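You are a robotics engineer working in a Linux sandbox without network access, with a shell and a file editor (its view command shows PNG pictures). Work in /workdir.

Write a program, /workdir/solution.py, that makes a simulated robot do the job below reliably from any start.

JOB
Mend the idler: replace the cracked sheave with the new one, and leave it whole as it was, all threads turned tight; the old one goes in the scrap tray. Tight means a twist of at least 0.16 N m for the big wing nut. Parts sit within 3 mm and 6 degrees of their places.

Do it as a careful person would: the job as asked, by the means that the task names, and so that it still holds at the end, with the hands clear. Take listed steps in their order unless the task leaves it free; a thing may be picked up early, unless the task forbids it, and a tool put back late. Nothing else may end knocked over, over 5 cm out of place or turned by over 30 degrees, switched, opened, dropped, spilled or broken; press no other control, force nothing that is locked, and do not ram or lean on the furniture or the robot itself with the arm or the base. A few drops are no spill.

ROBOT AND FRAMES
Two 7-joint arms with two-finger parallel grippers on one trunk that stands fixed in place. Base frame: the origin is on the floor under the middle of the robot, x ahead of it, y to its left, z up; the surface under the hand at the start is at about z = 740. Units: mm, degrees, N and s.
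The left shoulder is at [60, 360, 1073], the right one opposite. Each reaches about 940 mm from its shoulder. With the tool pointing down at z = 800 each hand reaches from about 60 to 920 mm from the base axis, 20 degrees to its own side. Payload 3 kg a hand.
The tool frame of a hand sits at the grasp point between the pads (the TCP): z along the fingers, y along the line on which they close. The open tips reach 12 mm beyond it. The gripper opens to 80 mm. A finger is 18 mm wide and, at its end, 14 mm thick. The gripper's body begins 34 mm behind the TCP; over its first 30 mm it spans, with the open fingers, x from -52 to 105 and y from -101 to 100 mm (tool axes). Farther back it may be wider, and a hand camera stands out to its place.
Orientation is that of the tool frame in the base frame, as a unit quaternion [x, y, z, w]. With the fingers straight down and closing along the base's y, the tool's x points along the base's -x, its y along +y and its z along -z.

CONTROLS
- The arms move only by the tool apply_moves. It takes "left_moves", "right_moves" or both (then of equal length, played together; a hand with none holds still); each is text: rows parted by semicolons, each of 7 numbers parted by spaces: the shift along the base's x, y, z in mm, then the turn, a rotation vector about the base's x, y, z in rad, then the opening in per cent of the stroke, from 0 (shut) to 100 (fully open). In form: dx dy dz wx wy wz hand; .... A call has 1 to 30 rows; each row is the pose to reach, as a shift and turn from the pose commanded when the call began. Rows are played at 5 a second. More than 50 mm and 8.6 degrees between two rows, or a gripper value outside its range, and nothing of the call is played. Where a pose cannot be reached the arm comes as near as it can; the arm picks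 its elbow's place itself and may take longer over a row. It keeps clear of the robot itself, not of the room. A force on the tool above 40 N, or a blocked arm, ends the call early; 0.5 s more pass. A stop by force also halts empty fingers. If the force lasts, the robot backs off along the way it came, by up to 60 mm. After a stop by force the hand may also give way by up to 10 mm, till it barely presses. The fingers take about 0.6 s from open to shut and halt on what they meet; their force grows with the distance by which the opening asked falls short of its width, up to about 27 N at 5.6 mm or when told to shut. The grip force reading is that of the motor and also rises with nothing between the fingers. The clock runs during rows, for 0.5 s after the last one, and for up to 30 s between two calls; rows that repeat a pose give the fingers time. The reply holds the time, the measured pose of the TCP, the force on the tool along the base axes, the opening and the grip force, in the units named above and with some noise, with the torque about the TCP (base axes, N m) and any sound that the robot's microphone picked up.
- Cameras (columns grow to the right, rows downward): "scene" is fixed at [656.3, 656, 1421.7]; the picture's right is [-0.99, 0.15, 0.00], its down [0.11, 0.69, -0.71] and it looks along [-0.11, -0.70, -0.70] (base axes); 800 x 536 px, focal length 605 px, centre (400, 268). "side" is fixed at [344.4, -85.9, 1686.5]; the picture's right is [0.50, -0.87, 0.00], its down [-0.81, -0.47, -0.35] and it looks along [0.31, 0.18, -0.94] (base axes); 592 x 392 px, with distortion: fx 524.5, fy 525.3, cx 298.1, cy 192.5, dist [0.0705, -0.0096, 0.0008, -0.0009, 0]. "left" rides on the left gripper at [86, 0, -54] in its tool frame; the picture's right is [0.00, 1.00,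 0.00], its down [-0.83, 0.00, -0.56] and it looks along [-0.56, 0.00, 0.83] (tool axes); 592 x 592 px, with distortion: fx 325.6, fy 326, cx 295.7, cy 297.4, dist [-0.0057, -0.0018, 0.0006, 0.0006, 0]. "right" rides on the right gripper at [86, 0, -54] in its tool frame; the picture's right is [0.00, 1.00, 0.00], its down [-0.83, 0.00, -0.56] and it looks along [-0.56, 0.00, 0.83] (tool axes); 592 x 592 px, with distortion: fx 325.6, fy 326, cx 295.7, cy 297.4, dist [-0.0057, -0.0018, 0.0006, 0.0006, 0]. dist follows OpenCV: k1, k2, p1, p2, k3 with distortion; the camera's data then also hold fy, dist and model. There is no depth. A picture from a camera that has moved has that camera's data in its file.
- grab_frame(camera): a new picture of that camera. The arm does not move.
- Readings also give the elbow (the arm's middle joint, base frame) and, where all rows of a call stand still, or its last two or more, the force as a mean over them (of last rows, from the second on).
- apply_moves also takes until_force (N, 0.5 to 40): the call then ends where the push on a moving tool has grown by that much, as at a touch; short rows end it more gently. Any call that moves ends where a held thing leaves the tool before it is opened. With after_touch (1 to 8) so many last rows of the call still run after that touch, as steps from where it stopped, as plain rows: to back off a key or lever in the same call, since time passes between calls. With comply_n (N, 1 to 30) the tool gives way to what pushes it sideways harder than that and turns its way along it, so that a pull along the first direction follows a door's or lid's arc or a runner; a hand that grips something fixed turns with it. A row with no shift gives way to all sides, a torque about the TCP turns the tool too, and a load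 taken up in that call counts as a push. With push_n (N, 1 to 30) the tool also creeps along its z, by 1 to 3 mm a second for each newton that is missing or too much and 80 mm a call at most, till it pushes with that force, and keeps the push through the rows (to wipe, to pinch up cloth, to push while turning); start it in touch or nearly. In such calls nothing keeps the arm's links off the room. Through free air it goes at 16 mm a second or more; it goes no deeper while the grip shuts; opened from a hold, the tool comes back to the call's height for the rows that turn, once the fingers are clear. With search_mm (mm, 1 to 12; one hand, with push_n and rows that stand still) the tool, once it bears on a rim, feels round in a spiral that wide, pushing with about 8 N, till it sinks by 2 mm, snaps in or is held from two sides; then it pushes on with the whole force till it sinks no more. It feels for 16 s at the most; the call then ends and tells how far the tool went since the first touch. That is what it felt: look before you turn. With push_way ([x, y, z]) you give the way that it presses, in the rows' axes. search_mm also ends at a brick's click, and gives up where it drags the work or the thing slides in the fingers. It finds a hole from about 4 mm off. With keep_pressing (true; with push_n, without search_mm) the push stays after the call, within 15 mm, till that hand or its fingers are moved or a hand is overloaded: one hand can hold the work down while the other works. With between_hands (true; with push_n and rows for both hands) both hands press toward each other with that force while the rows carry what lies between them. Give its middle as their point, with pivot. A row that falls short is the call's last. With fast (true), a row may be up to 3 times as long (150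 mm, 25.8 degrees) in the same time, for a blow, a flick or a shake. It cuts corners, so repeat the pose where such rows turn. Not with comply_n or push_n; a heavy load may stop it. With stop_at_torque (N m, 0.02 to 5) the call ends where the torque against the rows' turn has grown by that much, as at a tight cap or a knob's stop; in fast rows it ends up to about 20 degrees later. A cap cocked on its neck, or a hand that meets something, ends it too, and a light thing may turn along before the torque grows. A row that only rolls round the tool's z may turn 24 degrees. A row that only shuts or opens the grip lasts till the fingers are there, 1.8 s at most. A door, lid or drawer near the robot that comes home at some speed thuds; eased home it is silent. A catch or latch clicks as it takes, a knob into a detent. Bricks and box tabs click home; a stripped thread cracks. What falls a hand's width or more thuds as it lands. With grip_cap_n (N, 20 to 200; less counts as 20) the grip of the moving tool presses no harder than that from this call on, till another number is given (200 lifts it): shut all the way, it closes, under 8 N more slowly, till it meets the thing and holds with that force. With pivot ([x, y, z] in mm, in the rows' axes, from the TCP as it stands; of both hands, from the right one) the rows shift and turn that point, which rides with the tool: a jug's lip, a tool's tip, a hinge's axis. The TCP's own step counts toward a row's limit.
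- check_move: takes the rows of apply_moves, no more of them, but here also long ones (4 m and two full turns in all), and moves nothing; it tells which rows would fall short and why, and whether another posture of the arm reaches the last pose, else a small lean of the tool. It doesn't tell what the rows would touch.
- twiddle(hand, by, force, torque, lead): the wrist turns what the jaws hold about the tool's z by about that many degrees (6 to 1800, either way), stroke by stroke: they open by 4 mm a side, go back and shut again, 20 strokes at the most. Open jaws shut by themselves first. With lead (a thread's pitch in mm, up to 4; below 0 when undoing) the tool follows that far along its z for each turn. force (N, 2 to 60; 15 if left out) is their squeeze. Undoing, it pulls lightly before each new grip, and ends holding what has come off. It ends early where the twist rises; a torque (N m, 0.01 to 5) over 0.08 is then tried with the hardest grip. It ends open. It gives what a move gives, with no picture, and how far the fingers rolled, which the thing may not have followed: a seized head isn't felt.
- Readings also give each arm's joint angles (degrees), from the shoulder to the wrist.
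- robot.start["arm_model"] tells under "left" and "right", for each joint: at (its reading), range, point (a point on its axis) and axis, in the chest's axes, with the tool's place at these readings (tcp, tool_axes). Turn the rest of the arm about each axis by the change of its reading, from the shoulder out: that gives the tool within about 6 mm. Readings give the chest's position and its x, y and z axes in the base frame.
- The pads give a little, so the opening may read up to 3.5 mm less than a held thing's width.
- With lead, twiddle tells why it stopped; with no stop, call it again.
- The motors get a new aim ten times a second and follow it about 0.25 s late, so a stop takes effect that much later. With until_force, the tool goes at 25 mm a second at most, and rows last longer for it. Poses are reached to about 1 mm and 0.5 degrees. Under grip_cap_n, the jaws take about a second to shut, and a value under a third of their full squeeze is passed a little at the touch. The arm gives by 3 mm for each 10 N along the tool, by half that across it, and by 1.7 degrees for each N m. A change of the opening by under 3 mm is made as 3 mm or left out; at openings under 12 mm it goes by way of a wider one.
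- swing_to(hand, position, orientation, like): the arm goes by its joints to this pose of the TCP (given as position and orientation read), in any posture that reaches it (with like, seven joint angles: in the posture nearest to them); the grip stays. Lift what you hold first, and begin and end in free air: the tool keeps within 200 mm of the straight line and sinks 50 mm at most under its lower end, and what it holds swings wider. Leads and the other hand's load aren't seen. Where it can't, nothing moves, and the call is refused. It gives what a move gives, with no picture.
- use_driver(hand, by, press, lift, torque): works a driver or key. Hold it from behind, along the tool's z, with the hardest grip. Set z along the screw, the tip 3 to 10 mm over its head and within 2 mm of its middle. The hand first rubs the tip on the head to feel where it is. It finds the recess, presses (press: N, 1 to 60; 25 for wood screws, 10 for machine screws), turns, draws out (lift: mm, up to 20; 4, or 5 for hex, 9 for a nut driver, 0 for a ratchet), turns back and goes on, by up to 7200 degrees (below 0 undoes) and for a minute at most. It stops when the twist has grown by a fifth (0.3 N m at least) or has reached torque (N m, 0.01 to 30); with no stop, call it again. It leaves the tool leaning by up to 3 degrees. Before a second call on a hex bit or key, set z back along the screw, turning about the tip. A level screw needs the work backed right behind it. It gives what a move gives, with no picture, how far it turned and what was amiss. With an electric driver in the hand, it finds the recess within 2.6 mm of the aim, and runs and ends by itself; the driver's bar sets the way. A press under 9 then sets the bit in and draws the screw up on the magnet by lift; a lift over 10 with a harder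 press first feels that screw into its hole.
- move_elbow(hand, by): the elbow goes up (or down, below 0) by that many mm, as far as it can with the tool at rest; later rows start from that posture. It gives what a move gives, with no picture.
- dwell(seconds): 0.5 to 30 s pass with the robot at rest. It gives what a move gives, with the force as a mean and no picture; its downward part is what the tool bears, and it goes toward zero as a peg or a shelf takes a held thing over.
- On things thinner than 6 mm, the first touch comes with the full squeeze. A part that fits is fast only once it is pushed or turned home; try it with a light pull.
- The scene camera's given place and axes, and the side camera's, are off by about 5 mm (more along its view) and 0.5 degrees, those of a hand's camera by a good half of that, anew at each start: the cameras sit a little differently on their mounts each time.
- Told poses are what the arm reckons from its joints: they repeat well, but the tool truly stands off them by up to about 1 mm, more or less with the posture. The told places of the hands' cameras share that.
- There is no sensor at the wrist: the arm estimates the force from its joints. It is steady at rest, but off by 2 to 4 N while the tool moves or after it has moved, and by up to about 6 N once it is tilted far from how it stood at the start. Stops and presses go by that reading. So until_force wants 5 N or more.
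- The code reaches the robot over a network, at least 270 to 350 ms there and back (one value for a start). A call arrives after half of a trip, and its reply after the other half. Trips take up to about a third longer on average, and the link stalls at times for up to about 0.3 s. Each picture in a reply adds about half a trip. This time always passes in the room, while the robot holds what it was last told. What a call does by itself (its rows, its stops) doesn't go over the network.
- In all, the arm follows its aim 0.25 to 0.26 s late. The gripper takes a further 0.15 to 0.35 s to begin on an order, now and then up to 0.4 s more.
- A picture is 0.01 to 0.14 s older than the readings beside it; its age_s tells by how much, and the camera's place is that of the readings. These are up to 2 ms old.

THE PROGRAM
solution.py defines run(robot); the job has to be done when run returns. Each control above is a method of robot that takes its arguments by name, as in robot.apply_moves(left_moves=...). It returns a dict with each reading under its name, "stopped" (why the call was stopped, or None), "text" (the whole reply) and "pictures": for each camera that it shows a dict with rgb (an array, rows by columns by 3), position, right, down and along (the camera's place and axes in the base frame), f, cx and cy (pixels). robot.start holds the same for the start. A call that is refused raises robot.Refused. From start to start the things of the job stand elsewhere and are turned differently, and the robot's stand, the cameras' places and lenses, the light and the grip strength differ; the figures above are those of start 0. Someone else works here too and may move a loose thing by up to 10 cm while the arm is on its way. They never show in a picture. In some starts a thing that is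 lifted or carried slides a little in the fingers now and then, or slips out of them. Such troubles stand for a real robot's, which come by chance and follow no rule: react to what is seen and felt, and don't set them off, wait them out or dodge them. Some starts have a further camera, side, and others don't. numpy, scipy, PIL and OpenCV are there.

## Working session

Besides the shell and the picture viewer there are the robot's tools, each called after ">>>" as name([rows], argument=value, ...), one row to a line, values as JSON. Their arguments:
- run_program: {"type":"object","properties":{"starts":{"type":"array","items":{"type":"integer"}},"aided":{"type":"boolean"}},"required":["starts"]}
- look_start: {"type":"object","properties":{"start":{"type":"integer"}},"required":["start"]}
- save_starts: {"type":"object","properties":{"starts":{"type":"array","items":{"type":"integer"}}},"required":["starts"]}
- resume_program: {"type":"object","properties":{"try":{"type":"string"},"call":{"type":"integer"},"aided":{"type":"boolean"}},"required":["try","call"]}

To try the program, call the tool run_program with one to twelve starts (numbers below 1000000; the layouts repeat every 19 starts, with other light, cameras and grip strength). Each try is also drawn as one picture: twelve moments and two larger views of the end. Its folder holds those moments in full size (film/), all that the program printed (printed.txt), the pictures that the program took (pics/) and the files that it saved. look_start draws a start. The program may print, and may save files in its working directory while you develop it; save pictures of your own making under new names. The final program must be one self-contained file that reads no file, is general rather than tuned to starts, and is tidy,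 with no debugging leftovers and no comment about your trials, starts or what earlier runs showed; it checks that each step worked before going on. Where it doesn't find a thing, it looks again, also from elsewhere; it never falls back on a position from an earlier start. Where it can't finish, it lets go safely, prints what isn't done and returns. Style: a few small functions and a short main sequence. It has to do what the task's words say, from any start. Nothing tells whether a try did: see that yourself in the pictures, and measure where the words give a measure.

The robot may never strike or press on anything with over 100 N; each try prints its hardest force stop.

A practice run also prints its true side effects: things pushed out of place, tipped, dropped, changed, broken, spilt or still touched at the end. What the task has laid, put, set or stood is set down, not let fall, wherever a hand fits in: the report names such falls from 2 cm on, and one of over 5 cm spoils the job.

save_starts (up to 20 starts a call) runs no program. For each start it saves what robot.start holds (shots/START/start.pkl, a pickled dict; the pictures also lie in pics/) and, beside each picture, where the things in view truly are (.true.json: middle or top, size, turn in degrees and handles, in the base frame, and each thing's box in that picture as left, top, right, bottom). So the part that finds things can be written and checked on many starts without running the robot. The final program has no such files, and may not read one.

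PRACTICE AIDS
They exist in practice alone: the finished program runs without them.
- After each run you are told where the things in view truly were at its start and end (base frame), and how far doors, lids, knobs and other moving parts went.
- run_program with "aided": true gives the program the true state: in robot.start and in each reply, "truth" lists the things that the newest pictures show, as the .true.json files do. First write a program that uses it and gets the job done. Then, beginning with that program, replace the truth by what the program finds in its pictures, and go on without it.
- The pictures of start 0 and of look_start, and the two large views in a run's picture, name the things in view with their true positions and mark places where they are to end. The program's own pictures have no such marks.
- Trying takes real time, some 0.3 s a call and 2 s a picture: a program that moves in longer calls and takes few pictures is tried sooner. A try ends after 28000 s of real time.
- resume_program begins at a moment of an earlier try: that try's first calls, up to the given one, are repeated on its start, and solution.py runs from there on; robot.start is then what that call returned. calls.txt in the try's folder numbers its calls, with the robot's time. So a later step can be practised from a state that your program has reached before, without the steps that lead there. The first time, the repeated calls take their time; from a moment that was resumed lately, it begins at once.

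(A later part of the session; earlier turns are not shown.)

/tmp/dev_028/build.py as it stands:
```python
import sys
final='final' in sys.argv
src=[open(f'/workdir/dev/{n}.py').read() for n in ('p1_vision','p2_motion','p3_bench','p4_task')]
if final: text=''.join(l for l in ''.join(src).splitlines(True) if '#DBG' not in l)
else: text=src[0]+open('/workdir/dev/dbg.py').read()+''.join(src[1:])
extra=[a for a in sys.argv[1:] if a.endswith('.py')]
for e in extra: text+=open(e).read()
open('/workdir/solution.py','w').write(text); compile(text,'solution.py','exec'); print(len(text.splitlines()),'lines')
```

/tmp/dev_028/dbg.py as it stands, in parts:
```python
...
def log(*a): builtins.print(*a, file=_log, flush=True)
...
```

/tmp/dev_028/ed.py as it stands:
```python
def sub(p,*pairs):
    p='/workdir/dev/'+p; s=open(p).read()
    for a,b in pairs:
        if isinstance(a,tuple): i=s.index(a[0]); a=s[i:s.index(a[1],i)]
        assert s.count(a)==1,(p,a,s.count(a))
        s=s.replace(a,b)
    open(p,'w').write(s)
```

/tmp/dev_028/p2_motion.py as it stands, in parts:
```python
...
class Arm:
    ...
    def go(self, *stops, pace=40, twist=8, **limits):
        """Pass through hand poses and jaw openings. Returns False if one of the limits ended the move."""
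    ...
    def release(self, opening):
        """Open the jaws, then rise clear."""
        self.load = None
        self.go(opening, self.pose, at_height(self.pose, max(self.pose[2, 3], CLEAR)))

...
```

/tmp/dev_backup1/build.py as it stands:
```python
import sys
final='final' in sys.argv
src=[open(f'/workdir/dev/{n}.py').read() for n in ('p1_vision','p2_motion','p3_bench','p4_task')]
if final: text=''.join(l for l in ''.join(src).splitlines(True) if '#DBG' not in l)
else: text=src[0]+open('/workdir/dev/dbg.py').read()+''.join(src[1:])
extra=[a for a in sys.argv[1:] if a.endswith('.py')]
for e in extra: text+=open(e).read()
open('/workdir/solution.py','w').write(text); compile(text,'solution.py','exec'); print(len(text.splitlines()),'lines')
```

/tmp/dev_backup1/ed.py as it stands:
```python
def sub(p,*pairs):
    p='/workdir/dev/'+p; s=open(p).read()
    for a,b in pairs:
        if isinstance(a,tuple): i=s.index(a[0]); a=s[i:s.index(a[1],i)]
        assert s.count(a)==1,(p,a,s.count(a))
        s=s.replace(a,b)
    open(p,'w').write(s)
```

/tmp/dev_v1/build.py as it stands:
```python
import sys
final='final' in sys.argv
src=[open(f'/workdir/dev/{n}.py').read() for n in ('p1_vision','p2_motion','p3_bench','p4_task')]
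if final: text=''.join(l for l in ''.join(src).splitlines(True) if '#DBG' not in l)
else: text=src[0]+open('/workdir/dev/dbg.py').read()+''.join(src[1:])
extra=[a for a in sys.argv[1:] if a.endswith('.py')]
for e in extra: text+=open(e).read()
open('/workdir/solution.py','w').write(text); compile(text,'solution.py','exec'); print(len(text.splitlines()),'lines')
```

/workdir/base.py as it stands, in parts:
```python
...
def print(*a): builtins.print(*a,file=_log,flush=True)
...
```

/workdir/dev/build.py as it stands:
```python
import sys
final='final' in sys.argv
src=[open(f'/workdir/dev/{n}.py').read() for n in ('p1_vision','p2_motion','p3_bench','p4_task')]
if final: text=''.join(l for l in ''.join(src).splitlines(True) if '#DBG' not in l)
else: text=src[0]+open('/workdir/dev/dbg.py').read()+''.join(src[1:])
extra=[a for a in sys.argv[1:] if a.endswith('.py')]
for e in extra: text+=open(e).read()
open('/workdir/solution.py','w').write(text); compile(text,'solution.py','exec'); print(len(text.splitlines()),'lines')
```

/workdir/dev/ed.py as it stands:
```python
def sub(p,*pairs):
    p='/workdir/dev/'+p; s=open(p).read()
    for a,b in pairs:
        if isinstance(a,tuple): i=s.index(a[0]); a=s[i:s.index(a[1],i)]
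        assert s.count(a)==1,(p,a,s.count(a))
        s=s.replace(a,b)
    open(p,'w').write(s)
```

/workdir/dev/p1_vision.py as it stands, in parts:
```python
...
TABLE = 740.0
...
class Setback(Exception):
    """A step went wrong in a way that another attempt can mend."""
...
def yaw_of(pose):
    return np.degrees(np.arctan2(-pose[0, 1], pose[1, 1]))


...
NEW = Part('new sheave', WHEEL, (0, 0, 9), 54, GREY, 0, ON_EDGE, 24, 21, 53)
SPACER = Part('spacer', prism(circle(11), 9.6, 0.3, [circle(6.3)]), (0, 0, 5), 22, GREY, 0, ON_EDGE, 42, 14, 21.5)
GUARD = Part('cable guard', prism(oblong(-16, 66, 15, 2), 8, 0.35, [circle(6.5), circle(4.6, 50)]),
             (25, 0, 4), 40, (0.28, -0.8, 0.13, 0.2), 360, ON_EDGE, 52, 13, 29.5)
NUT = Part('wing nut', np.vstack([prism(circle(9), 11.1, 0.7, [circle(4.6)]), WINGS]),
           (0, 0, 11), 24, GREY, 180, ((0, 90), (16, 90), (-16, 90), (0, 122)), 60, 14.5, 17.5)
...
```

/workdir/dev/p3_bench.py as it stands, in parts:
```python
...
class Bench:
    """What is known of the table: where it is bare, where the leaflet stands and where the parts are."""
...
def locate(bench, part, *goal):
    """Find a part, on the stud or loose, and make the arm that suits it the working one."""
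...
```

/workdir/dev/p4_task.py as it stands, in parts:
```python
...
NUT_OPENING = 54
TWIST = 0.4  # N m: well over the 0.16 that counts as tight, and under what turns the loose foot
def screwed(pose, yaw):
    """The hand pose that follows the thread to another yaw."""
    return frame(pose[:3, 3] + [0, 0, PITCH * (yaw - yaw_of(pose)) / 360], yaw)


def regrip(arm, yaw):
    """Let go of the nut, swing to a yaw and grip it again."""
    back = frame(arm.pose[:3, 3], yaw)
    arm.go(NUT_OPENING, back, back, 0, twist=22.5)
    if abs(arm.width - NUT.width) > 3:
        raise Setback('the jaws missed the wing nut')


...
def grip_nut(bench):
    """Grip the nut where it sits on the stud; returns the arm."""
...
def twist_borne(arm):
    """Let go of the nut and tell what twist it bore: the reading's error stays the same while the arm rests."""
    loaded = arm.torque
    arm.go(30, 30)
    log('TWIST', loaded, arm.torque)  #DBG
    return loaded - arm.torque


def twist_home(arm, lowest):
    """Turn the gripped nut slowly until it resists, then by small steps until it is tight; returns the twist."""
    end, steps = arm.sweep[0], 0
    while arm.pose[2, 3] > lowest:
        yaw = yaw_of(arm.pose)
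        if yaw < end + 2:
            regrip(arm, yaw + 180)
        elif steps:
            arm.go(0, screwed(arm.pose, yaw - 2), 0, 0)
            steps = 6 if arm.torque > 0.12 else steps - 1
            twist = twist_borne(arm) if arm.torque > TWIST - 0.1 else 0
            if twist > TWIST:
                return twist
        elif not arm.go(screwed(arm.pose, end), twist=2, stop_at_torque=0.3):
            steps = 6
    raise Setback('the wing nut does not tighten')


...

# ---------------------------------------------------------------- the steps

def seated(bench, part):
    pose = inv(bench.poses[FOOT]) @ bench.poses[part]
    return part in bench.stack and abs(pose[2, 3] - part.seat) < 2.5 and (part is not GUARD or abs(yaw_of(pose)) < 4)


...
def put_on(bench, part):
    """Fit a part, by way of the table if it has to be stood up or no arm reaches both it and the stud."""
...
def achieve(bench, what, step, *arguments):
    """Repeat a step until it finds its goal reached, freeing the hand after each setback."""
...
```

```bash
cd /workdir; grep -c 'slipped' runs/*_start2/printed.txt runs/*_start15/printed.txt runs/*_start9/printed.txt; grep -B3 'SETBACK the new sheave slipped' runs/032_start2/log.txt runs/032_start15/log.txt | grep ' go' | cut -c1-330
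```

```text
runs/010_start2/printed.txt:0
runs/012_start2/printed.txt:0
runs/021_start2/printed.txt:14
runs/026_start2/printed.txt:4
runs/032_start2/printed.txt:3
runs/017_start15/printed.txt:7
runs/026_start15/printed.txt:5
runs/032_start15/printed.txt:3
runs/016_start9/printed.txt:0
runs/026_start9/printed.txt:0
runs/028_start9/printed.txt:0
runs/032_start9/printed.txt:0
runs/032_start2/log.txt-  go r t124 [609.7 -204.2 755.0 y-0.0 t-20.0,0.0] -> [610.4 -204.2 755.4 y0.2 t-19.8,-0.0] w 75.2 E [ 297 -268 1276] F [0.7, 0.3, 1.4] Mz 0.17 {'until_force': 8} 
runs/032_start2/log.txt-  go r t126 [609.7 -204.2 755.0 y-0.0 t-20.0,0.0] -> [610.3 -204.1 755.5 y0.2 t-19.8,-0.0] w 52.2 E [ 297 -268 1276] F [0.5, 0.2, 1.4] Mz 0.17  
runs/032_start2/log.txt-  go r t128 [609.7 -204.2 862.0 y-0.0 t-20.0,0.0] -> [610.3 -203.1 827.9 y0.2 t-19.7,0.1] w 0.0 E [ 259 -296 1324] F [0.2, -0.9, 0.8] Mz 0.08  stopped in row 5 (right hand): the held thing left the tool; the commanded pose is now the measured one
runs/032_start2/log.txt-  go r t185 [713.8 -235.1 792.3 y-60.0 t20.7,-37.8] -> [647.3 -213.4 862.0 y55.9 t19.7,-17.3] w 0.0 E [ 317 -421 1265] F [0.3, 1.2, 0.8] Mz 0.0  stopped in row 8 (right hand): the held thing left the tool; the commanded pose is now the measured one
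runs/032_start2/log.txt-  go l t272 [583.1 221.8 791.9 y30.0 t37.8,20.7] -> [599.0 92.7 862.8 y-81.6 t22.7,7.4] w 0.0 E [ 328  370 1260] F [-0.7, 0.8, -0.9] Mz 0.18  stopped in row 7 (left hand): the held thing left the tool; the commanded pose is now the measured one
runs/032_start15/log.txt-  go r t228 [656.0 -234.0 870.0 y-58.2 t27.2,-47.4] -> [656.6 -232.6 870.7 y-58.3 t26.9,-47.6] w 53.2 E [ 343 -419 1225] F [2.5, 1.9, -0.2] Mz 0.42  
runs/032_start15/log.txt-  go r t230 [656.0 -234.0 789.0 y-58.2 t27.2,-47.4] -> [657.0 -234.0 788.8 y-58.4 t26.7,-47.7] w 53.2 E [ 364 -418 1175] F [2.8, 2.1, 0.3] Mz 0.36  
runs/032_start15/log.txt-  go r t231 [656.0 -234.0 774.0 y-58.2 t27.2,-47.4] -> [656.5 -233.9 788.3 y-58.3 t27.1,-47.4] w 0.0 E [ 364 -417 1176] F [2.6, 2.4, 0.0] Mz 0.25 {'until_force': 6} stopped in row 1 (right hand): the held thing left the tool; the commanded pose is now the measured one
runs/032_start15/log.txt-  go l t358 [532.2 209.6 755.0 y-0.0 t-20.0,0.0] -> [532.9 209.3 755.4 y-0.1 t-20.1,-0.1] w 74.8 E [ 295  331 1297] F [-3.3, -1.0, 0.3] Mz -0.08 {'until_force': 8} 
runs/032_start15/log.txt-  go l t360 [532.2 209.6 755.0 y-0.0 t-20.0,0.0] -> [532.7 210.0 755.3 y-0.1 t-20.1,-0.1] w 53.2 E [ 295  331 1297] F [-2.2, -0.4, -0.6] Mz 0.0  
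runs/032_start15/log.txt-  go l t362 [532.2 209.6 862.0 y-0.0 t-20.0,0.0] -> [532.3 210.2 861.7 y-0.1 t-20.0,-0.1] w 0.0 E [ 207  345 1363] F [-1.7, 1.2, -2.2] Mz -0.18  stopped in row 6 (left hand): the held thing left the tool; the commanded pose is now the measured one heard: thud
runs/032_start15/log.txt-  go l t417 [545.8 -220.9 791.8 y60.0 t20.7,37.8] -> [543.6 -176.8 863.0 y43.8 t24.7,35.5] w 0.0 E [ 337  254 1207] F [-4.0, -0.7, 0.0] Mz 0.15  stopped in row 22 (left hand): the held thing left the tool; the commanded pose is now the measured one
```

```bash
cd /workdir; python3 dev/build.py
```

```text
1189 lines
```

>>> run_program(starts=[50,54,654321], aided=true)

```text
start 50: the program ran to its end; ended at 736 s after 349 calls; force stops 0; side effects: none; picture: runs/033_start50/film.png
truly, at the start (base frame, mm): idler foot middle [740.0, 93.0, 778.0], turned -139.0 degrees; sheave middle [746.0, -114.0, 759.0], turned -13.0 degrees; idler spacer middle [757.0, 108.0, 787.0], turned -139.0 degrees; yellow cable guard middle [738.0, 91.0, 796.0], turned -139.0 degrees; big wing nut middle [757.0, 108.0, 811.0], turned -139.0 degrees; cracked sheave middle [757.0, 108.0, 773.0], turned -139.0 degrees; scrap tray top [642.0, 388.0, 744.0], turned -93.0 degrees; sheave board middle [690.0, -96.0, 748.0], turned -66.0 degrees; scrap tray middle [642.0, 388.0, 755.0], turned -93.0 degrees
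truly, at the end (base frame, mm): idler foot middle [739.0, 94.0, 778.0], turned -139.0 degrees; sheave middle [756.0, 109.0, 773.0], turned -17.0 degrees; yellow cable guard middle [736.0, 93.0, 796.0], turned -139.0 degrees; big wing nut middle [756.0, 109.0, 811.0], turned -112.0 degrees; cracked sheave middle [641.0, 388.0, 753.0], turned -142.0 degrees; scrap tray top [642.0, 388.0, 744.0], turned -93.0 degrees; scrap tray middle [642.0, 388.0, 755.0], turned -93.0 degrees
unscrew the wing nut: the wing nut slipped; trying again
The wing nut bears a twist of 0.74 N m.
The idler is mended.

start 54: the program ran to its end; ended at 706 s after 333 calls; force stops 0; side effects: none; picture: runs/033_start54/film.png
truly, at the start (base frame, mm): idler foot middle [604.0, -12.0, 778.0], turned -70.0 degrees; sheave middle [780.0, -194.0, 749.0], turned 39.0 degrees; idler spacer middle [596.0, 9.0, 787.0], turned -70.0 degrees; yellow cable guard middle [605.0, -14.0, 796.0], turned -70.0 degrees; big wing nut middle [596.0, 9.0, 811.0], turned -70.0 degrees; cracked sheave middle [596.0, 9.0, 773.0], turned -70.0 degrees; scrap tray top [700.0, 255.0, 744.0], turned -90.0 degrees; sheave board middle [673.0, -185.0, 748.0], turned -68.0 degrees; scrap tray middle [700.0, 255.0, 755.0], turned -90.0 degrees; idler leaflet middle [925.0, 81.0, 885.0], turned -89.0 degrees
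truly, at the end (base frame, mm): idler foot middle [603.0, -12.0, 778.0], turned -69.0 degrees; sheave middle [596.0, 9.0, 773.0], turned 59.0 degrees; yellow cable guard middle [605.0, -14.0, 796.0], turned -69.0 degrees; big wing nut middle [596.0, 9.0, 811.0], turned 84.0 degrees; cracked sheave middle [699.0, 255.0, 753.0], turned -59.0 degrees; scrap tray top [700.0, 255.0, 744.0], turned -90.0 degrees; scrap tray middle [700.0, 255.0, 755.0], turned -90.0 degrees; sheave board middle [673.0, -185.0, 748.0], turned -68.0 degrees
fit the new sheave: the new sheave is not where it was; trying again
The wing nut bears a twist of 0.61 N m.
The idler is mended.

start 654321: the program ran to its end; ended at 755 s after 364 calls; force stops 0; side effects: none; picture: runs/033_start654321/film.png
truly, at the start (base frame, mm): idler foot middle [731.0, -68.0, 778.0], turned -93.0 degrees; sheave middle [690.0, -248.0, 757.0], turned 131.0 degrees; idler spacer middle [732.0, -46.0, 787.0], turned -93.0 degrees; yellow cable guard middle [731.0, -71.0, 796.0], turned -93.0 degrees; big wing nut middle [732.0, -46.0, 811.0], turned -93.0 degrees; cracked sheave middle [732.0, -46.0, 773.0], turned -93.0 degrees; scrap tray top [700.0, 155.0, 744.0], turned -90.0 degrees; sheave board middle [716.0, -315.0, 748.0], turned -104.0 degrees; scrap tray middle [700.0, 155.0, 755.0], turned -90.0 degrees; idler leaflet middle [918.0, -53.0, 885.0], turned -93.0 degrees
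truly, at the end (base frame, mm): idler foot middle [730.0, -68.0, 778.0], turned -92.0 degrees; sheave middle [731.0, -46.0, 773.0], turned 150.0 degrees; idler spacer middle [731.0, -45.0, 787.0], turned -89.0 degrees; yellow cable guard middle [729.0, -71.0, 796.0], turned -92.0 degrees; big wing nut middle [731.0, -46.0, 811.0], turned 87.0 degrees; cracked sheave middle [700.0, 156.0, 753.0], turned -113.0 degrees; scrap tray top [700.0, 155.0, 744.0], turned -90.0 degrees; sheave board middle [716.0, -315.0, 748.0], turned -104.0 degrees; duster middle [774.0, 529.0, 760.0], its own corners [[704.0, 443.0, 741.0], [802.0, 486.0, 741.0], [869.0, 648.0, 758.0], [751.0, 462.0, 798.0]], 27% lying open
The wing nut bears a twist of 0.58 N m.
The idler is mended.
```

```bash
cd /workdir; cat > dev/x11.py <<'EOF'

# practice only: go on from a stripped idler
def run(robot):
    bench = Bench(robot); bench.stack = []
    bench.busy = min(bench.arms, key=lambda arm: arm.pose[2, 3])
    achieve(bench, 'bearings', get_bearings)
    for arm in bench.arms: achieve(bench, 'cal', calibrate, arm)
    for part in (NEW, SPACER, GUARD, NUT): achieve(bench, 'fit ' + part.name, put_on, part)
    achieve(bench, 'tighten', tighten); achieve(bench, 'scrap', scrap); achieve(bench, 'back', stand_back)
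EOF
python3 dev/build.py dev/x11.py
```

```text
1198 lines
```

>>> resume_program(try="031_start50", call=178, aided=true)

```text
start 50: the program ran to its end; ended at 942 s after 287 calls; force stops 0; side effects: none; picture: runs/034_start50/film.png
truly, at the start (base frame, mm): idler foot middle [740.0, 93.0, 778.0], turned -139.0 degrees; sheave middle [746.0, -114.0, 759.0], turned -13.0 degrees; idler spacer middle [757.0, 108.0, 787.0], turned -139.0 degrees; yellow cable guard middle [738.0, 91.0, 796.0], turned -139.0 degrees; big wing nut middle [757.0, 108.0, 811.0], turned -139.0 degrees; cracked sheave middle [757.0, 108.0, 773.0], turned -139.0 degrees; scrap tray top [642.0, 388.0, 744.0], turned -93.0 degrees; sheave board middle [690.0, -96.0, 748.0], turned -66.0 degrees; scrap tray middle [642.0, 388.0, 755.0], turned -93.0 degrees
truly, at the end (base frame, mm): idler foot middle [740.0, 94.0, 778.0], turned -139.0 degrees; sheave middle [756.0, 109.0, 773.0], turned -19.0 degrees; yellow cable guard middle [737.0, 92.0, 796.0], turned -139.0 degrees; big wing nut middle [756.0, 109.0, 811.0], turned -136.0 degrees; cracked sheave middle [641.0, 389.0, 753.0], turned -142.0 degrees; scrap tray top [642.0, 388.0, 744.0], turned -93.0 degrees; scrap tray middle [642.0, 388.0, 755.0], turned -93.0 degrees
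fit new sheave: the new sheave had to be drawn clear first; trying again
The wing nut bears a twist of 0.77 N m.
```

```bash
cd /workdir; grep -v '^  go\|^  pic\|^calib\|^align\|^corr\|^idler' runs/034_start50/log.txt | cut -c1-150 | sed -n 1,34p; awk '{print $1, $2, $4}' runs/031_start654321/calls.txt | sed -n '225,520p' | awk '{d=$2-p; p=$2; printf "%s:%.1f%s ", $1, d, substr($3,1,1)}' | fold -w 220
```

```text
== bearings
  hint scrap tray 0.79 [637.9 386.4 740.0 y85.0 t0.0,0.0]
find scrap tray 0.85 [638.4 389.9 741.0 y86.9 t0.0,0.0] err [-3.56  1.85  0.98] tyaw -93.0 ttilt 0 
  hint idler 0.40 [751.7 107.6 740.0 y-140.0 t0.0,0.0]
find idler 0.68 [753.8 109.5 741.0 y-139.2 t0.0,0.0] err [-2.82  1.14  1.  ] tyaw -139.0 ttilt 0 
== cal
== cal
== fit new sheave
  hint new sheave 0.45 [757.7 -114.6 740.0 y-0.0 t0.0,0.0]
find new sheave 0.92 [747.6 -108.3 751.8 y1.4 t21.6,9.3] err [-1.07  0.17  1.02] tyaw -21.0 ttilt 24 
easiest None True
grip new sheave [755.4 -104.9 769.5 y0.1 t21.6,9.3] False
easiest [750.9 -106.8 788.6 y1.4 t0.0,0.0] intrusion -26.6
drag new sheave [750.9 -106.8 788.6 y1.4 t0.0,0.0] shift [ 30.   -51.96   0.  ]
SETBACK the new sheave had to be drawn clear first
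== fit new sheave
find new sheave 0.90 [771.4 -150.0 741.3 y-0.0 t-0.0,0.1] err [-0.56  0.05  1.27] tyaw -19.0 ttilt 0 
easiest [771.4 -150.0 761.0 y0.0 t0.0,0.0] intrusion -10.4
grip new sheave [771.4 -150.0 761.0 y0.0 t0.0,0.0] True
pick new sheave 0.87 [772.1 -149.9 740.0 y-0.1 t0.0,0.0] err [0.05 0.15 0.  ] tyaw -19.0 ttilt 0
easiest [574.0 110.0 761.0 y-0.0 t-0.0,0.0] intrusion -13.0
set down new sheave [574.0 110.0 761.0 y-0.0 t-0.0,0.0]
== fit new sheave
find new sheave 0.91 [575.2 110.8 740.2 y-0.0 t-2.5,0.4] err [0.79 0.84 0.15] tyaw -19.0 ttilt 0 
easiest [575.2 110.8 761.0 y0.0 t0.0,0.0] intrusion -13.0
grip new sheave [575.2 110.8 761.0 y0.0 t0.0,0.0] True
pick new sheave 0.89 [574.5 110.8 740.0 y0.1 t0.0,0.0] err [0.53 0.82 0.  ] tyaw -19.0 ttilt 0
easiest [755.5 107.6 785.0 y-0.0 t0.0,0.0] intrusion -2.8
in hand new sheave 0.66 [0.0 0.3 -20.9 y-0.0 t-0.6,-0.0] | free 0.66 [0.1 0.3 -20.9 y-0.0 t-0.8,-0.1] | was [-0.0 -0.0 -21.0 y-0.0 t0.0,0.0] err [ 0.2
in hand new sheave 0.66 [0.0 0.2 -20.9 y-0.0 t-0.6,0.0] | free 0.67 [0.1 0.2 -20.9 y-0.0 t-0.7,0.0] | was [0.0 0.3 -20.9 y-0.0 t-0.6,-0.0] err [ 0.09 
== fit new sheave
find idler 0.67 [756.7 108.2 739.7 y-139.3 t0.0,0.0] err [ 0.06 -0.15 -0.25] tyaw -139.0 ttilt 0 
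on stud new sheave 0.77 [-0.4 0.1 24.3 y-0.0 t0.9,-0.7]
== fit spacer
225:449.2g 226:1.6a 227:2.4a 228:1.7a 229:2.1a 230:1.8a 231:0.3g 232:1.6a 233:0.4g 234:1.5a 235:3.1a 236:1.9a 237:3.1a 238:0.3g 239:1.8a 240:0.4g 241:5.6a 242:0.4g 243:2.3a 244:0.4g 245:4.0c 246:2.8a 247:0.4g 248:2.0a 24
9:2.5a 250:1.5a 251:2.1a 252:4.0a 253:0.3g 254:2.3a 255:0.4g 256:1.4a 257:2.4a 258:2.7a 259:1.8a 260:1.5a 261:1.0a 262:2.1a 263:2.6a 264:0.4g 265:1.7a 266:0.3g 267:4.1a 268:0.4g 269:1.4a 270:0.4g 271:6.7a 272:0.4g 273:1.
5a 274:2.5a 275:1.9a 276:2.6a 277:4.8a 278:1.9a 279:7.4a 280:7.2a 281:4.5a 282:7.3a 283:7.4a 284:6.8a 285:4.3a 286:7.7a 287:6.9a 288:7.7a 289:4.7a 290:5.6a 291:1.7a 292:1.7a 293:1.7a 294:1.6a 295:1.7a 296:1.7a 297:1.7a 2
98:1.7a 299:1.6a 300:1.7a 301:1.8a 302:1.7a 303:1.6a 304:1.5a 305:2.0a 306:1.7a 307:2.1a 308:1.6a 309:2.1a 310:1.7a 311:1.7a 312:1.6a 313:1.7a 314:2.0a 315:1.7a 316:2.0a 317:1.6a 318:2.0a 319:1.5a 320:1.9a 321:1.7a 322:1
.6a 323:1.6a 324:1.7a 325:1.8a 326:1.7a 327:1.6a 328:1.7a 329:1.7a 330:1.6a 331:1.7a 332:1.6a 333:1.7a 334:1.6a 335:1.7a 336:1.7a 337:1.6a 338:8.7a 339:1.7a 340:1.7a 341:1.6a 342:1.7a 343:4.5a 344:1.7a 345:1.6a 346:1.7a 
347:1.7a 348:1.7a 349:7.4a 350:8.8a 351:6.1a 352:4.8a 353:7.3a 354:2.1a 355:1.7a 356:1.7a 357:1.7a 358:1.6a 359:1.7a 360:1.7a 361:1.6a 362:1.8a 363:1.6a 364:1.7a 365:1.7a 366:10.9a 367:4.7a 368:4.7a 369:9.6a 370:1.7a 371
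:1.7a 372:1.7a 373:1.7a 374:1.7a 375:1.6a 376:1.7a 377:1.7a 378:1.6a 379:1.7a 380:1.7a 381:1.6a 382:1.8a 383:1.7a 384:1.6a 385:1.8a 386:1.6a 387:1.7a 388:5.1a 389:1.7a 390:1.7a 391:1.7a 392:1.7a 393:1.7a 394:1.6a 395:1.8
a 396:1.7a 397:1.6a 398:1.6a 399:1.7a 400:1.6a 401:1.7a 402:1.6a 403:1.8a 404:1.7a 405:1.7a 406:1.7a 407:1.7a 408:1.6a 409:1.6a 410:1.7a 411:1.7a 412:1.6a 413:1.7a 414:1.7a 415:1.7a 416:1.7a 417:1.7a 418:1.7a 419:1.7a 42
0:1.6a 421:1.7a 422:4.7a 423:1.8a 424:1.7a 425:1.6a 426:9.0a 427:8.5a 428:6.9a 429:5.1a 430:8.9a 431:5.7a 432:1.7a 433:1.7a 434:1.6a 435:1.7a 436:1.7a 437:1.7a 438:1.7a 439:8.5a 440:1.5a 441:4.5a 442:7.6a 443:7.6a 444:9.
5a 445:5.6a 446:1.7a 447:1.6a 448:1.7a 449:1.7a 450:1.6a 451:1.9a 452:1.7a 453:1.6a 454:5.0a 455:1.7a 456:1.5a 457:2.0a 458:1.7a 459:2.0a 460:1.8a 461:2.1a 462:1.6a 463:1.7a 464:1.7a 465:2.2a 466:1.8a 467:2.1a 468:1.7a 4
69:2.0a 470:1.7a 471:2.0a 472:1.6a 473:2.1a 474:1.7a 475:2.0a 476:2.0a 477:0.4g 478:1.7a 479:0.4g 480:6.6a 481:3.1a 482:0.3g 483:1.7a 484:0.4g 485:2.5a 486:0.4g 487:2.2a 488:0.4g 489:4.6a 
```

```bash
cd /workdir; export PYTHONPATH=$PYTHONPATH:/workdir/dev; python3 - <<'EOF'
from ed import sub
sub('p4_task.py',
(("def twist_home", "# ---------------------------------------------------------------- the steps"),
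'''def twist_home(arm):
    """Run the gripped nut down, slowly near its seat and by small steps once it resists; returns the final twist."""
    end, home, steps = arm.sweep[0], TABLE + NUT.seat + NUT.grip, 0
    while arm.pose[2, 3] > home - 2.5:
        yaw = yaw_of(arm.pose)
        speed, limit = (22.5, 0.45) if arm.pose[2, 3] > home + 2 else (2, 0.3)
        if yaw < end + 2:
            regrip(arm, yaw + 180)
        elif steps:
            arm.go(0, screwed(arm.pose, yaw - 2), 0, 0)
            steps = 6 if arm.torque > 0.12 else steps - 1
            twist = twist_borne(arm) if arm.torque > TWIST - 0.1 else 0
            if twist > TWIST:
                return twist
        elif not arm.go(screwed(arm.pose, end), twist=speed, stop_at_torque=limit):
            steps = 6
    raise Setback('the wing nut does not tighten')


def tighten(bench):
    """Twist the nut home and see that it is seated."""
    if not put_on(bench, NUT):
        return False
    arm = grip_nut(bench)
    print('The wing nut bears a twist of %.2f N m.' % twist_home(arm))
    arm.release(NUT_OPENING)
    locate(bench, NUT)
    return seated(bench, NUT)


'''))
EOF
for r in 033_start654321 033_start50 030_start41; do echo "## $r"; awk '/^== tighten/{f=1} f' runs/$r/log.txt | grep '^  go\|TWIST' | sed -E 's/  go (.) t([0-9]+) \[[0-9.]+ [-0-9.]+ ([0-9.]+) y([-0-9.]+).*Mz ([-0-9.]+)(.*)/\3 y\4 M\5 \6/; s/\{.stop_at_torque.: ([0-9.]+)\}/L\1/; s/stopped in row.*/STOP/' | tail -n +7 | tr '\n' '|' | fold -w 230; echo; done
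```

```text
## 033_start654321
821.5 y-70.0 M0.09  L0.45 |821.5 y110.0 M-0.04   |820.9 y-70.0 M0.07  L0.45 |820.9 y110.0 M0.06   |820.3 y-70.0 M0.02  L0.45 |820.3 y110.0 M-0.04   |819.7 y-70.0 M0.2  L0.45 |819.7 y110.0 M0.0   |819.0 y-70.0 M-0.02  L0.45 |819.0 
y110.0 M0.03   |818.4 y-70.0 M0.06  L0.45 |818.4 y110.0 M0.02   |817.8 y-70.0 M0.08  L0.45 |817.8 y110.0 M0.17   |817.2 y-70.0 M0.02  L0.45 |817.2 y110.0 M0.08   |816.5 y-70.0 M0.1  L0.45 |816.5 y110.0 M0.16   |815.9 y-70.0 M0.06 
 L0.45 |815.9 y110.0 M0.0   |815.7 y50.0 M0.19  L0.3 STOP|815.2 y71.7 M0.22   |815.2 y69.7 M0.16   |815.2 y67.7 M0.19   |815.2 y65.7 M0.23   |815.2 y63.7 M0.11   |815.2 y61.7 M0.21   |815.2 y59.7 M0.06   |815.1 y57.7 M0.01   |815.
1 y55.7 M0.08   |815.1 y53.7 M0.06   |815.1 y51.7 M0.04   |815.1 y49.7 M0.08   |814.9 y-10.1 M0.25  L0.3 STOP|815.1 y43.6 M0.26   |815.1 y41.6 M0.14   |815.1 y39.6 M0.08   |815.1 y37.6 M0.08   |815.1 y35.6 M0.11   |815.1 y33.6 M0.
15   |815.1 y31.6 M0.08   |815.0 y29.6 M0.06   |815.0 y27.6 M0.11   |815.0 y25.6 M0.12   |815.0 y23.6 M0.24   |815.0 y21.6 M0.21   |815.0 y19.6 M0.27   |815.0 y17.6 M0.23   |815.0 y15.6 M0.22   |815.0 y13.6 M0.22   |815.0 y11.6 M0
.23   |815.0 y9.6 M0.09   |815.0 y7.6 M0.06   |815.0 y5.6 M0.09   |815.0 y3.6 M0.1   |814.9 y1.6 M0.04   |814.9 y-0.4 M0.04   |814.7 y-60.1 M0.12  L0.3 |814.7 y-70.0 M0.4  L0.3 |814.7 y110.0 M0.04   |814.5 y50.0 M-0.1  L0.3 STOP|8
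14.6 y63.6 M0.09   |814.6 y61.6 M0.07   |814.6 y59.6 M0.03   |814.6 y57.6 M0.25   |814.6 y55.6 M0.18   |814.6 y53.6 M0.12   |814.6 y51.6 M0.13   |814.5 y49.6 M0.43   |814.5 y49.6 M-0.15   |TWIST 0.43 -0.15|862.0 y49.6 M-0.03   |89
0.0 y0.0 M0.12   |890.0 y-0.0 M0.09   |1040.0 y-0.0 M0.22   |890.0 y-0.0 M0.09   |890.0 y-0.0 M-0.02   |890.0 y-0.0 M0.1   |890.0 y0.0 M0.05   |1040.0 y-0.0 M-0.01   |
## 033_start50
820.8 y-110.0 M0.1  L0.45 |820.8 y70.0 M-0.1   |820.2 y-110.0 M0.01  L0.45 |820.2 y70.0 M0.04   |819.6 y-110.0 M0.05  L0.45 |819.6 y70.0 M-0.03   |818.9 y-110.0 M0.14  L0.45 |818.9 y70.0 M0.09   |818.3 y-110.0 M-0.08  L0.45 |818.3
 y70.0 M0.03   |817.7 y-110.0 M0.01  L0.45 |817.7 y70.0 M0.04   |817.1 y-110.0 M-0.07  L0.45 |817.1 y70.0 M0.04   |816.4 y-110.0 M0.14  L0.45 |816.4 y70.0 M0.04   |816.2 y10.0 M-0.01  L0.3 |816.0 y-50.0 M0.22  L0.3 |815.8 y-110.0 
M0.06  L0.3 |815.8 y70.0 M0.0   |815.6 y10.0 M-0.04  L0.3 |815.4 y-50.0 M0.18  L0.3 STOP|816.1 y-48.7 M0.12   |816.1 y-50.7 M0.12   |816.1 y-52.7 M0.17   |816.1 y-54.7 M0.12   |816.1 y-56.7 M0.11   |816.1 y-58.7 M0.07   |816.1 y-6
0.7 M0.03   |816.0 y-62.7 M0.09   |816.0 y-64.7 M0.06   |815.9 y-110.0 M-0.01  L0.3 |815.9 y70.0 M0.01   |815.7 y10.0 M0.01  L0.3 |815.5 y-50.0 M0.03  L0.3 |815.3 y-110.0 M-0.03  L0.3 |815.3 y70.0 M0.01   |815.0 y10.0 M0.03  L0.3 
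|814.8 y-50.0 M0.1  L0.3 |814.6 y-110.0 M0.19  L0.3 |814.6 y70.0 M0.05   |814.4 y10.0 M-0.03  L0.3 STOP|814.6 y54.2 M0.23   |814.6 y52.2 M0.24   |814.6 y50.2 M0.35   |814.6 y50.2 M0.16   |TWIST 0.35 0.16|814.6 y48.2 M0.28   |814.6
 y46.2 M0.26   |814.6 y44.2 M0.26   |814.6 y42.2 M0.23   |814.5 y40.2 M0.3   |814.5 y38.2 M0.36   |814.5 y38.2 M0.06   |TWIST 0.36 0.06|814.5 y36.2 M0.3   |814.5 y34.2 M0.27   |814.5 y32.2 M0.24   |814.5 y30.2 M0.76   |814.5 y30.2
 M0.02   |TWIST 0.76 0.02|862.0 y30.2 M-0.1   |890.0 y0.0 M0.09   |890.0 y-0.0 M0.09   |890.0 y-0.0 M-0.03   |890.0 y0.0 M-0.08   |890.0 y0.0 M0.03   |890.0 y-0.0 M0.03   |1040.0 y-0.0 M0.13   |
## 030_start41
821.0 y-70.0 M0.08  L0.45 |821.0 y110.0 M0.17   |820.4 y-70.0 M-0.04  L0.45 |820.4 y110.0 M0.06   |819.8 y-70.0 M-0.03  L0.45 |819.8 y110.0 M0.16   |819.1 y-70.0 M-0.13  L0.45 |819.1 y110.0 M-0.02   |818.5 y-70.0 M0.02  L0.45 |818
.5 y110.0 M0.02   |817.9 y-70.0 M0.02  L0.45 |817.9 y110.0 M0.09   |817.3 y-70.0 M0.08  L0.45 |817.3 y110.0 M0.08   |816.6 y-70.0 M0.02  L0.45 |816.6 y110.0 M-0.05   |816.0 y-70.0 M0.16  L0.45 |816.0 y110.0 M0.13   |815.8 y50.0 M0
.01  L0.3 |815.6 y-10.0 M0.03  L0.3 |815.4 y-70.0 M0.12  L0.3 |815.4 y110.0 M0.1   |815.2 y50.0 M-0.01  L0.3 |815.0 y-10.0 M-0.01  L0.3 |814.8 y-70.0 M0.15  L0.3 |814.8 y110.0 M-0.07   |814.6 y50.0 M0.03  L0.3 STOP|815.1 y103.3 M0
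.18   |815.1 y101.3 M0.19   |815.1 y99.3 M0.16   |815.1 y97.3 M0.24   |815.1 y95.3 M0.19   |815.1 y93.3 M0.15   |815.1 y91.3 M0.07   |815.0 y89.3 M0.02   |815.0 y87.3 M0.08   |815.0 y85.3 M0.15   |815.0 y83.3 M0.23   |815.0 y81.3 
M0.27   |815.0 y79.3 M0.23   |815.0 y77.3 M0.23   |815.0 y75.3 M0.27   |815.0 y73.3 M0.33   |815.0 y73.3 M0.09   |TWIST 0.33 0.09|815.0 y71.3 M0.39   |815.0 y71.3 M0.09   |TWIST 0.39 0.09|815.0 y69.3 M0.26   |815.0 y67.3 M0.35   |
815.0 y67.3 M0.15   |TWIST 0.35 0.15|815.0 y65.3 M0.22   |815.0 y63.3 M0.2   |814.9 y61.3 M0.17   |814.9 y59.3 M0.15   |814.9 y57.3 M0.23   |814.9 y55.3 M0.25   |814.9 y53.3 M0.2   |814.9 y51.3 M0.19   |814.9 y49.3 M0.23   |814.9 
y47.3 M0.53   |814.9 y47.3 M-0.1   |TWIST 0.53 -0.1|862.0 y47.3 M0.03   |890.0 y0.0 M0.0   |890.0 y0.0 M0.16   |1040.0 y-0.0 M0.05   |890.0 y-0.0 M-0.17   |890.0 y-0.0 M-0.17   |890.0 y-0.0 M-0.24   |890.0 y-0.0 M-0.19   |1040.0 y
-0.0 M-0.28   |
```

```bash
cd /workdir; cat dev/x7.py; grep -l 'CHECK\|PROBE' runs/*/log.txt | head; for r in runs/025_*; do echo $r; grep -h 'TWIST\|CHECK\|PROBE' $r/log.txt | tr '\n' '|' | cut -c1-900; echo; done
```

```text
# practice only: loosen the nut, tighten it, then see how much further it goes
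def run(robot):
    bench = Bench(robot); achieve(bench, 'bearings', get_bearings)
    arm = bench.arm_for(bench.stud); achieve(bench, 'cal', calibrate, arm)
    def state():
        r = robot.grab_frame(camera=arm.side); t = {t['name']: t for t in r['truth']}
        f, n = t.get('idler foot'), t.get('big wing nut')
        return f and n and 'foot %s %.0f nut-foot %.0f nut-hand %.0f' % (f['centre'][:2], f['yaw'], wrap(n['yaw'] - f['yaw']), wrap(n['yaw'] - yaw_of(arm.pose), 180))
    locate(bench, NUT); grip_nut(bench); log('STATE start', state())
    for _ in range(2):
        arm.go(screwed(arm.pose, arm.sweep[1]), twist=22.5); regrip(arm, arm.sweep[0])
    arm.release(54); locate(bench, NUT); grip_nut(bench); log('STATE loose', state())
    twist_home(arm, TABLE + NUT.seat + NUT.grip - 2.5); log('STATE tight', state())
    for n in range(5):
        if yaw_of(arm.pose) < arm.sweep[0] - 15: break
        arm.go(0, screwed(arm.pose, yaw_of(arm.pose) - 4), 0, 0, twist=2); log('STATE more %.2f' % twist_borne(arm), state())
    arm.release(54)
runs/025_start19

runs/025_start21
TWIST 0.32 0.09|TWIST 0.59 0.04|TWIST 0.79 -0.02|TWIST 0.79 0.01|TWIST 0.71 0.0|TWIST 0.69 -0.1|TWIST 0.73 -0.05|

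runs/025_start22
TWIST 0.58 -0.12|TWIST 0.58 -0.23|TWIST 0.58 -0.13|TWIST 0.58 -0.07|TWIST 0.7 -0.03|TWIST 0.59 -0.05|

runs/025_start24

runs/025_start25

runs/025_start26
TWIST 0.39 -0.01|TWIST 0.83 0.05|TWIST 0.88 0.06|TWIST 0.79 0.01|TWIST 0.85 0.14|TWIST 0.67 0.03|TWIST 0.74 -0.03|

runs/025_start29
TWIST 0.65 -0.08|TWIST 0.7 -0.03|TWIST 0.53 -0.21|TWIST 0.71 -0.02|TWIST 0.6 -0.13|TWIST 0.7 0.04|

runs/025_start30
TWIST 0.6 -0.07|TWIST 0.83 -0.02|TWIST 0.63 0.05|TWIST 0.65 -0.04|TWIST 0.67 0.06|TWIST 0.78 -0.08|
```

```bash
cd /workdir; python3 - <<'EOF'
import glob,re
non=[];fin=[]
for f in sorted(glob.glob('runs/02[7-9]_*/log.txt')+glob.glob('runs/03*_*/log.txt')):
    t=[tuple(map(float,l.split()[1:3])) for l in open(f) if l.startswith('TWIST')]
    if t:
        d=[round(a-b,2) for a,b in t]; non+=d[:-1]; fin.append(d[-1])
print(sorted(non)); print(sorted(fin))
import subprocess
print(subprocess.run("grep -h 'bears' runs/031*/printed.txt | awk '{print $8}' | sort | tr '\n' ' '",shell=True,capture_output=True,text=True).stdout)
EOF
```

```text
[0.01, 0.01, 0.12, 0.12, 0.14, 0.15, 0.15, 0.16, 0.18, 0.19, 0.19, 0.19, 0.2, 0.2, 0.22, 0.22, 0.22, 0.23, 0.24, 0.24, 0.24, 0.24, 0.24, 0.25, 0.25, 0.25, 0.25, 0.25, 0.25, 0.26, 0.26, 0.26, 0.26, 0.26, 0.26, 0.27, 0.27, 0.27, 0.27, 0.27, 0.27, 0.28, 0.28, 0.28, 0.28, 0.29, 0.29, 0.3, 0.3, 0.3, 0.3, 0.3, 0.3, 0.3, 0.3, 0.31, 0.32, 0.32, 0.32, 0.39, 0.4]
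[0.44, 0.44, 0.48, 0.49, 0.5, 0.52, 0.55, 0.55, 0.55, 0.56, 0.57, 0.58, 0.58, 0.59, 0.6, 0.61, 0.63, 0.68, 0.69, 0.7, 0.74, 0.74, 0.75, 0.76, 0.77, 0.82, 0.95, 0.95]
0.55 0.59 0.64 0.69 0.70 0.74 0.78 0.78 0.78 0.87 0.89 
```

```bash
cd /workdir; grep -ho 'heard: .*' runs/*/log.txt | sort | uniq -c | sort -rn | head; grep -h 'STATE' runs/025_start26/log.txt runs/025_start22/log.txt | cut -c1-120
```

```text
     28 heard: thud
      7 heard: thud stops so far: 2, the hardest at 40 N
      6 heard: thud stops so far: 1, the hardest at 40 N
      3 heard: thud stops so far: 1, the hardest at 52 N
      2 heard: thud, thud
      1 heard: thud stops so far: 2, the hardest at 52 N
STATE start foot [582.0, -34.0] -102 nut-foot 0 nut-hand -1
STATE loose foot [582.0, -34.0] -102 nut-foot 178 nut-hand -0
STATE tight foot [582.0, -34.0] -102 nut-foot 0 nut-hand 39
STATE more 0.82 foot [581.0, -34.0] -106 nut-foot 0 nut-hand 39
STATE more 0.78 foot [579.0, -34.0] -110 nut-foot 0 nut-hand 39
STATE more 0.71 foot [577.0, -34.0] -114 nut-foot 0 nut-hand 39
STATE more 0.64 foot [576.0, -33.0] -118 nut-foot 0 nut-hand 39
STATE more 0.77 foot [575.0, -32.0] -122 nut-foot 0 nut-hand 39
STATE start foot [718.0, -26.0] -79 nut-foot 0 nut-hand -0
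STATE loose foot [718.0, -26.0] -79 nut-foot 172 nut-hand -1
STATE tight foot [718.0, -26.0] -79 nut-foot 0 nut-hand 38
STATE more 0.81 foot [717.0, -26.0] -82 nut-foot 0 nut-hand 39
STATE more 0.71 foot [716.0, -27.0] -86 nut-foot 0 nut-hand 39
STATE more 0.65 foot [713.0, -27.0] -90 nut-foot 0 nut-hand 39
STATE more 0.73 foot [713.0, -27.0] -94 nut-foot 0 nut-hand 39
STATE more 0.64 foot [711.0, -27.0] -98 nut-foot 0 nut-hand 39
```

```bash
cd /workdir; python3 dev/build.py dev/x2.py
```

```text
1215 lines
```

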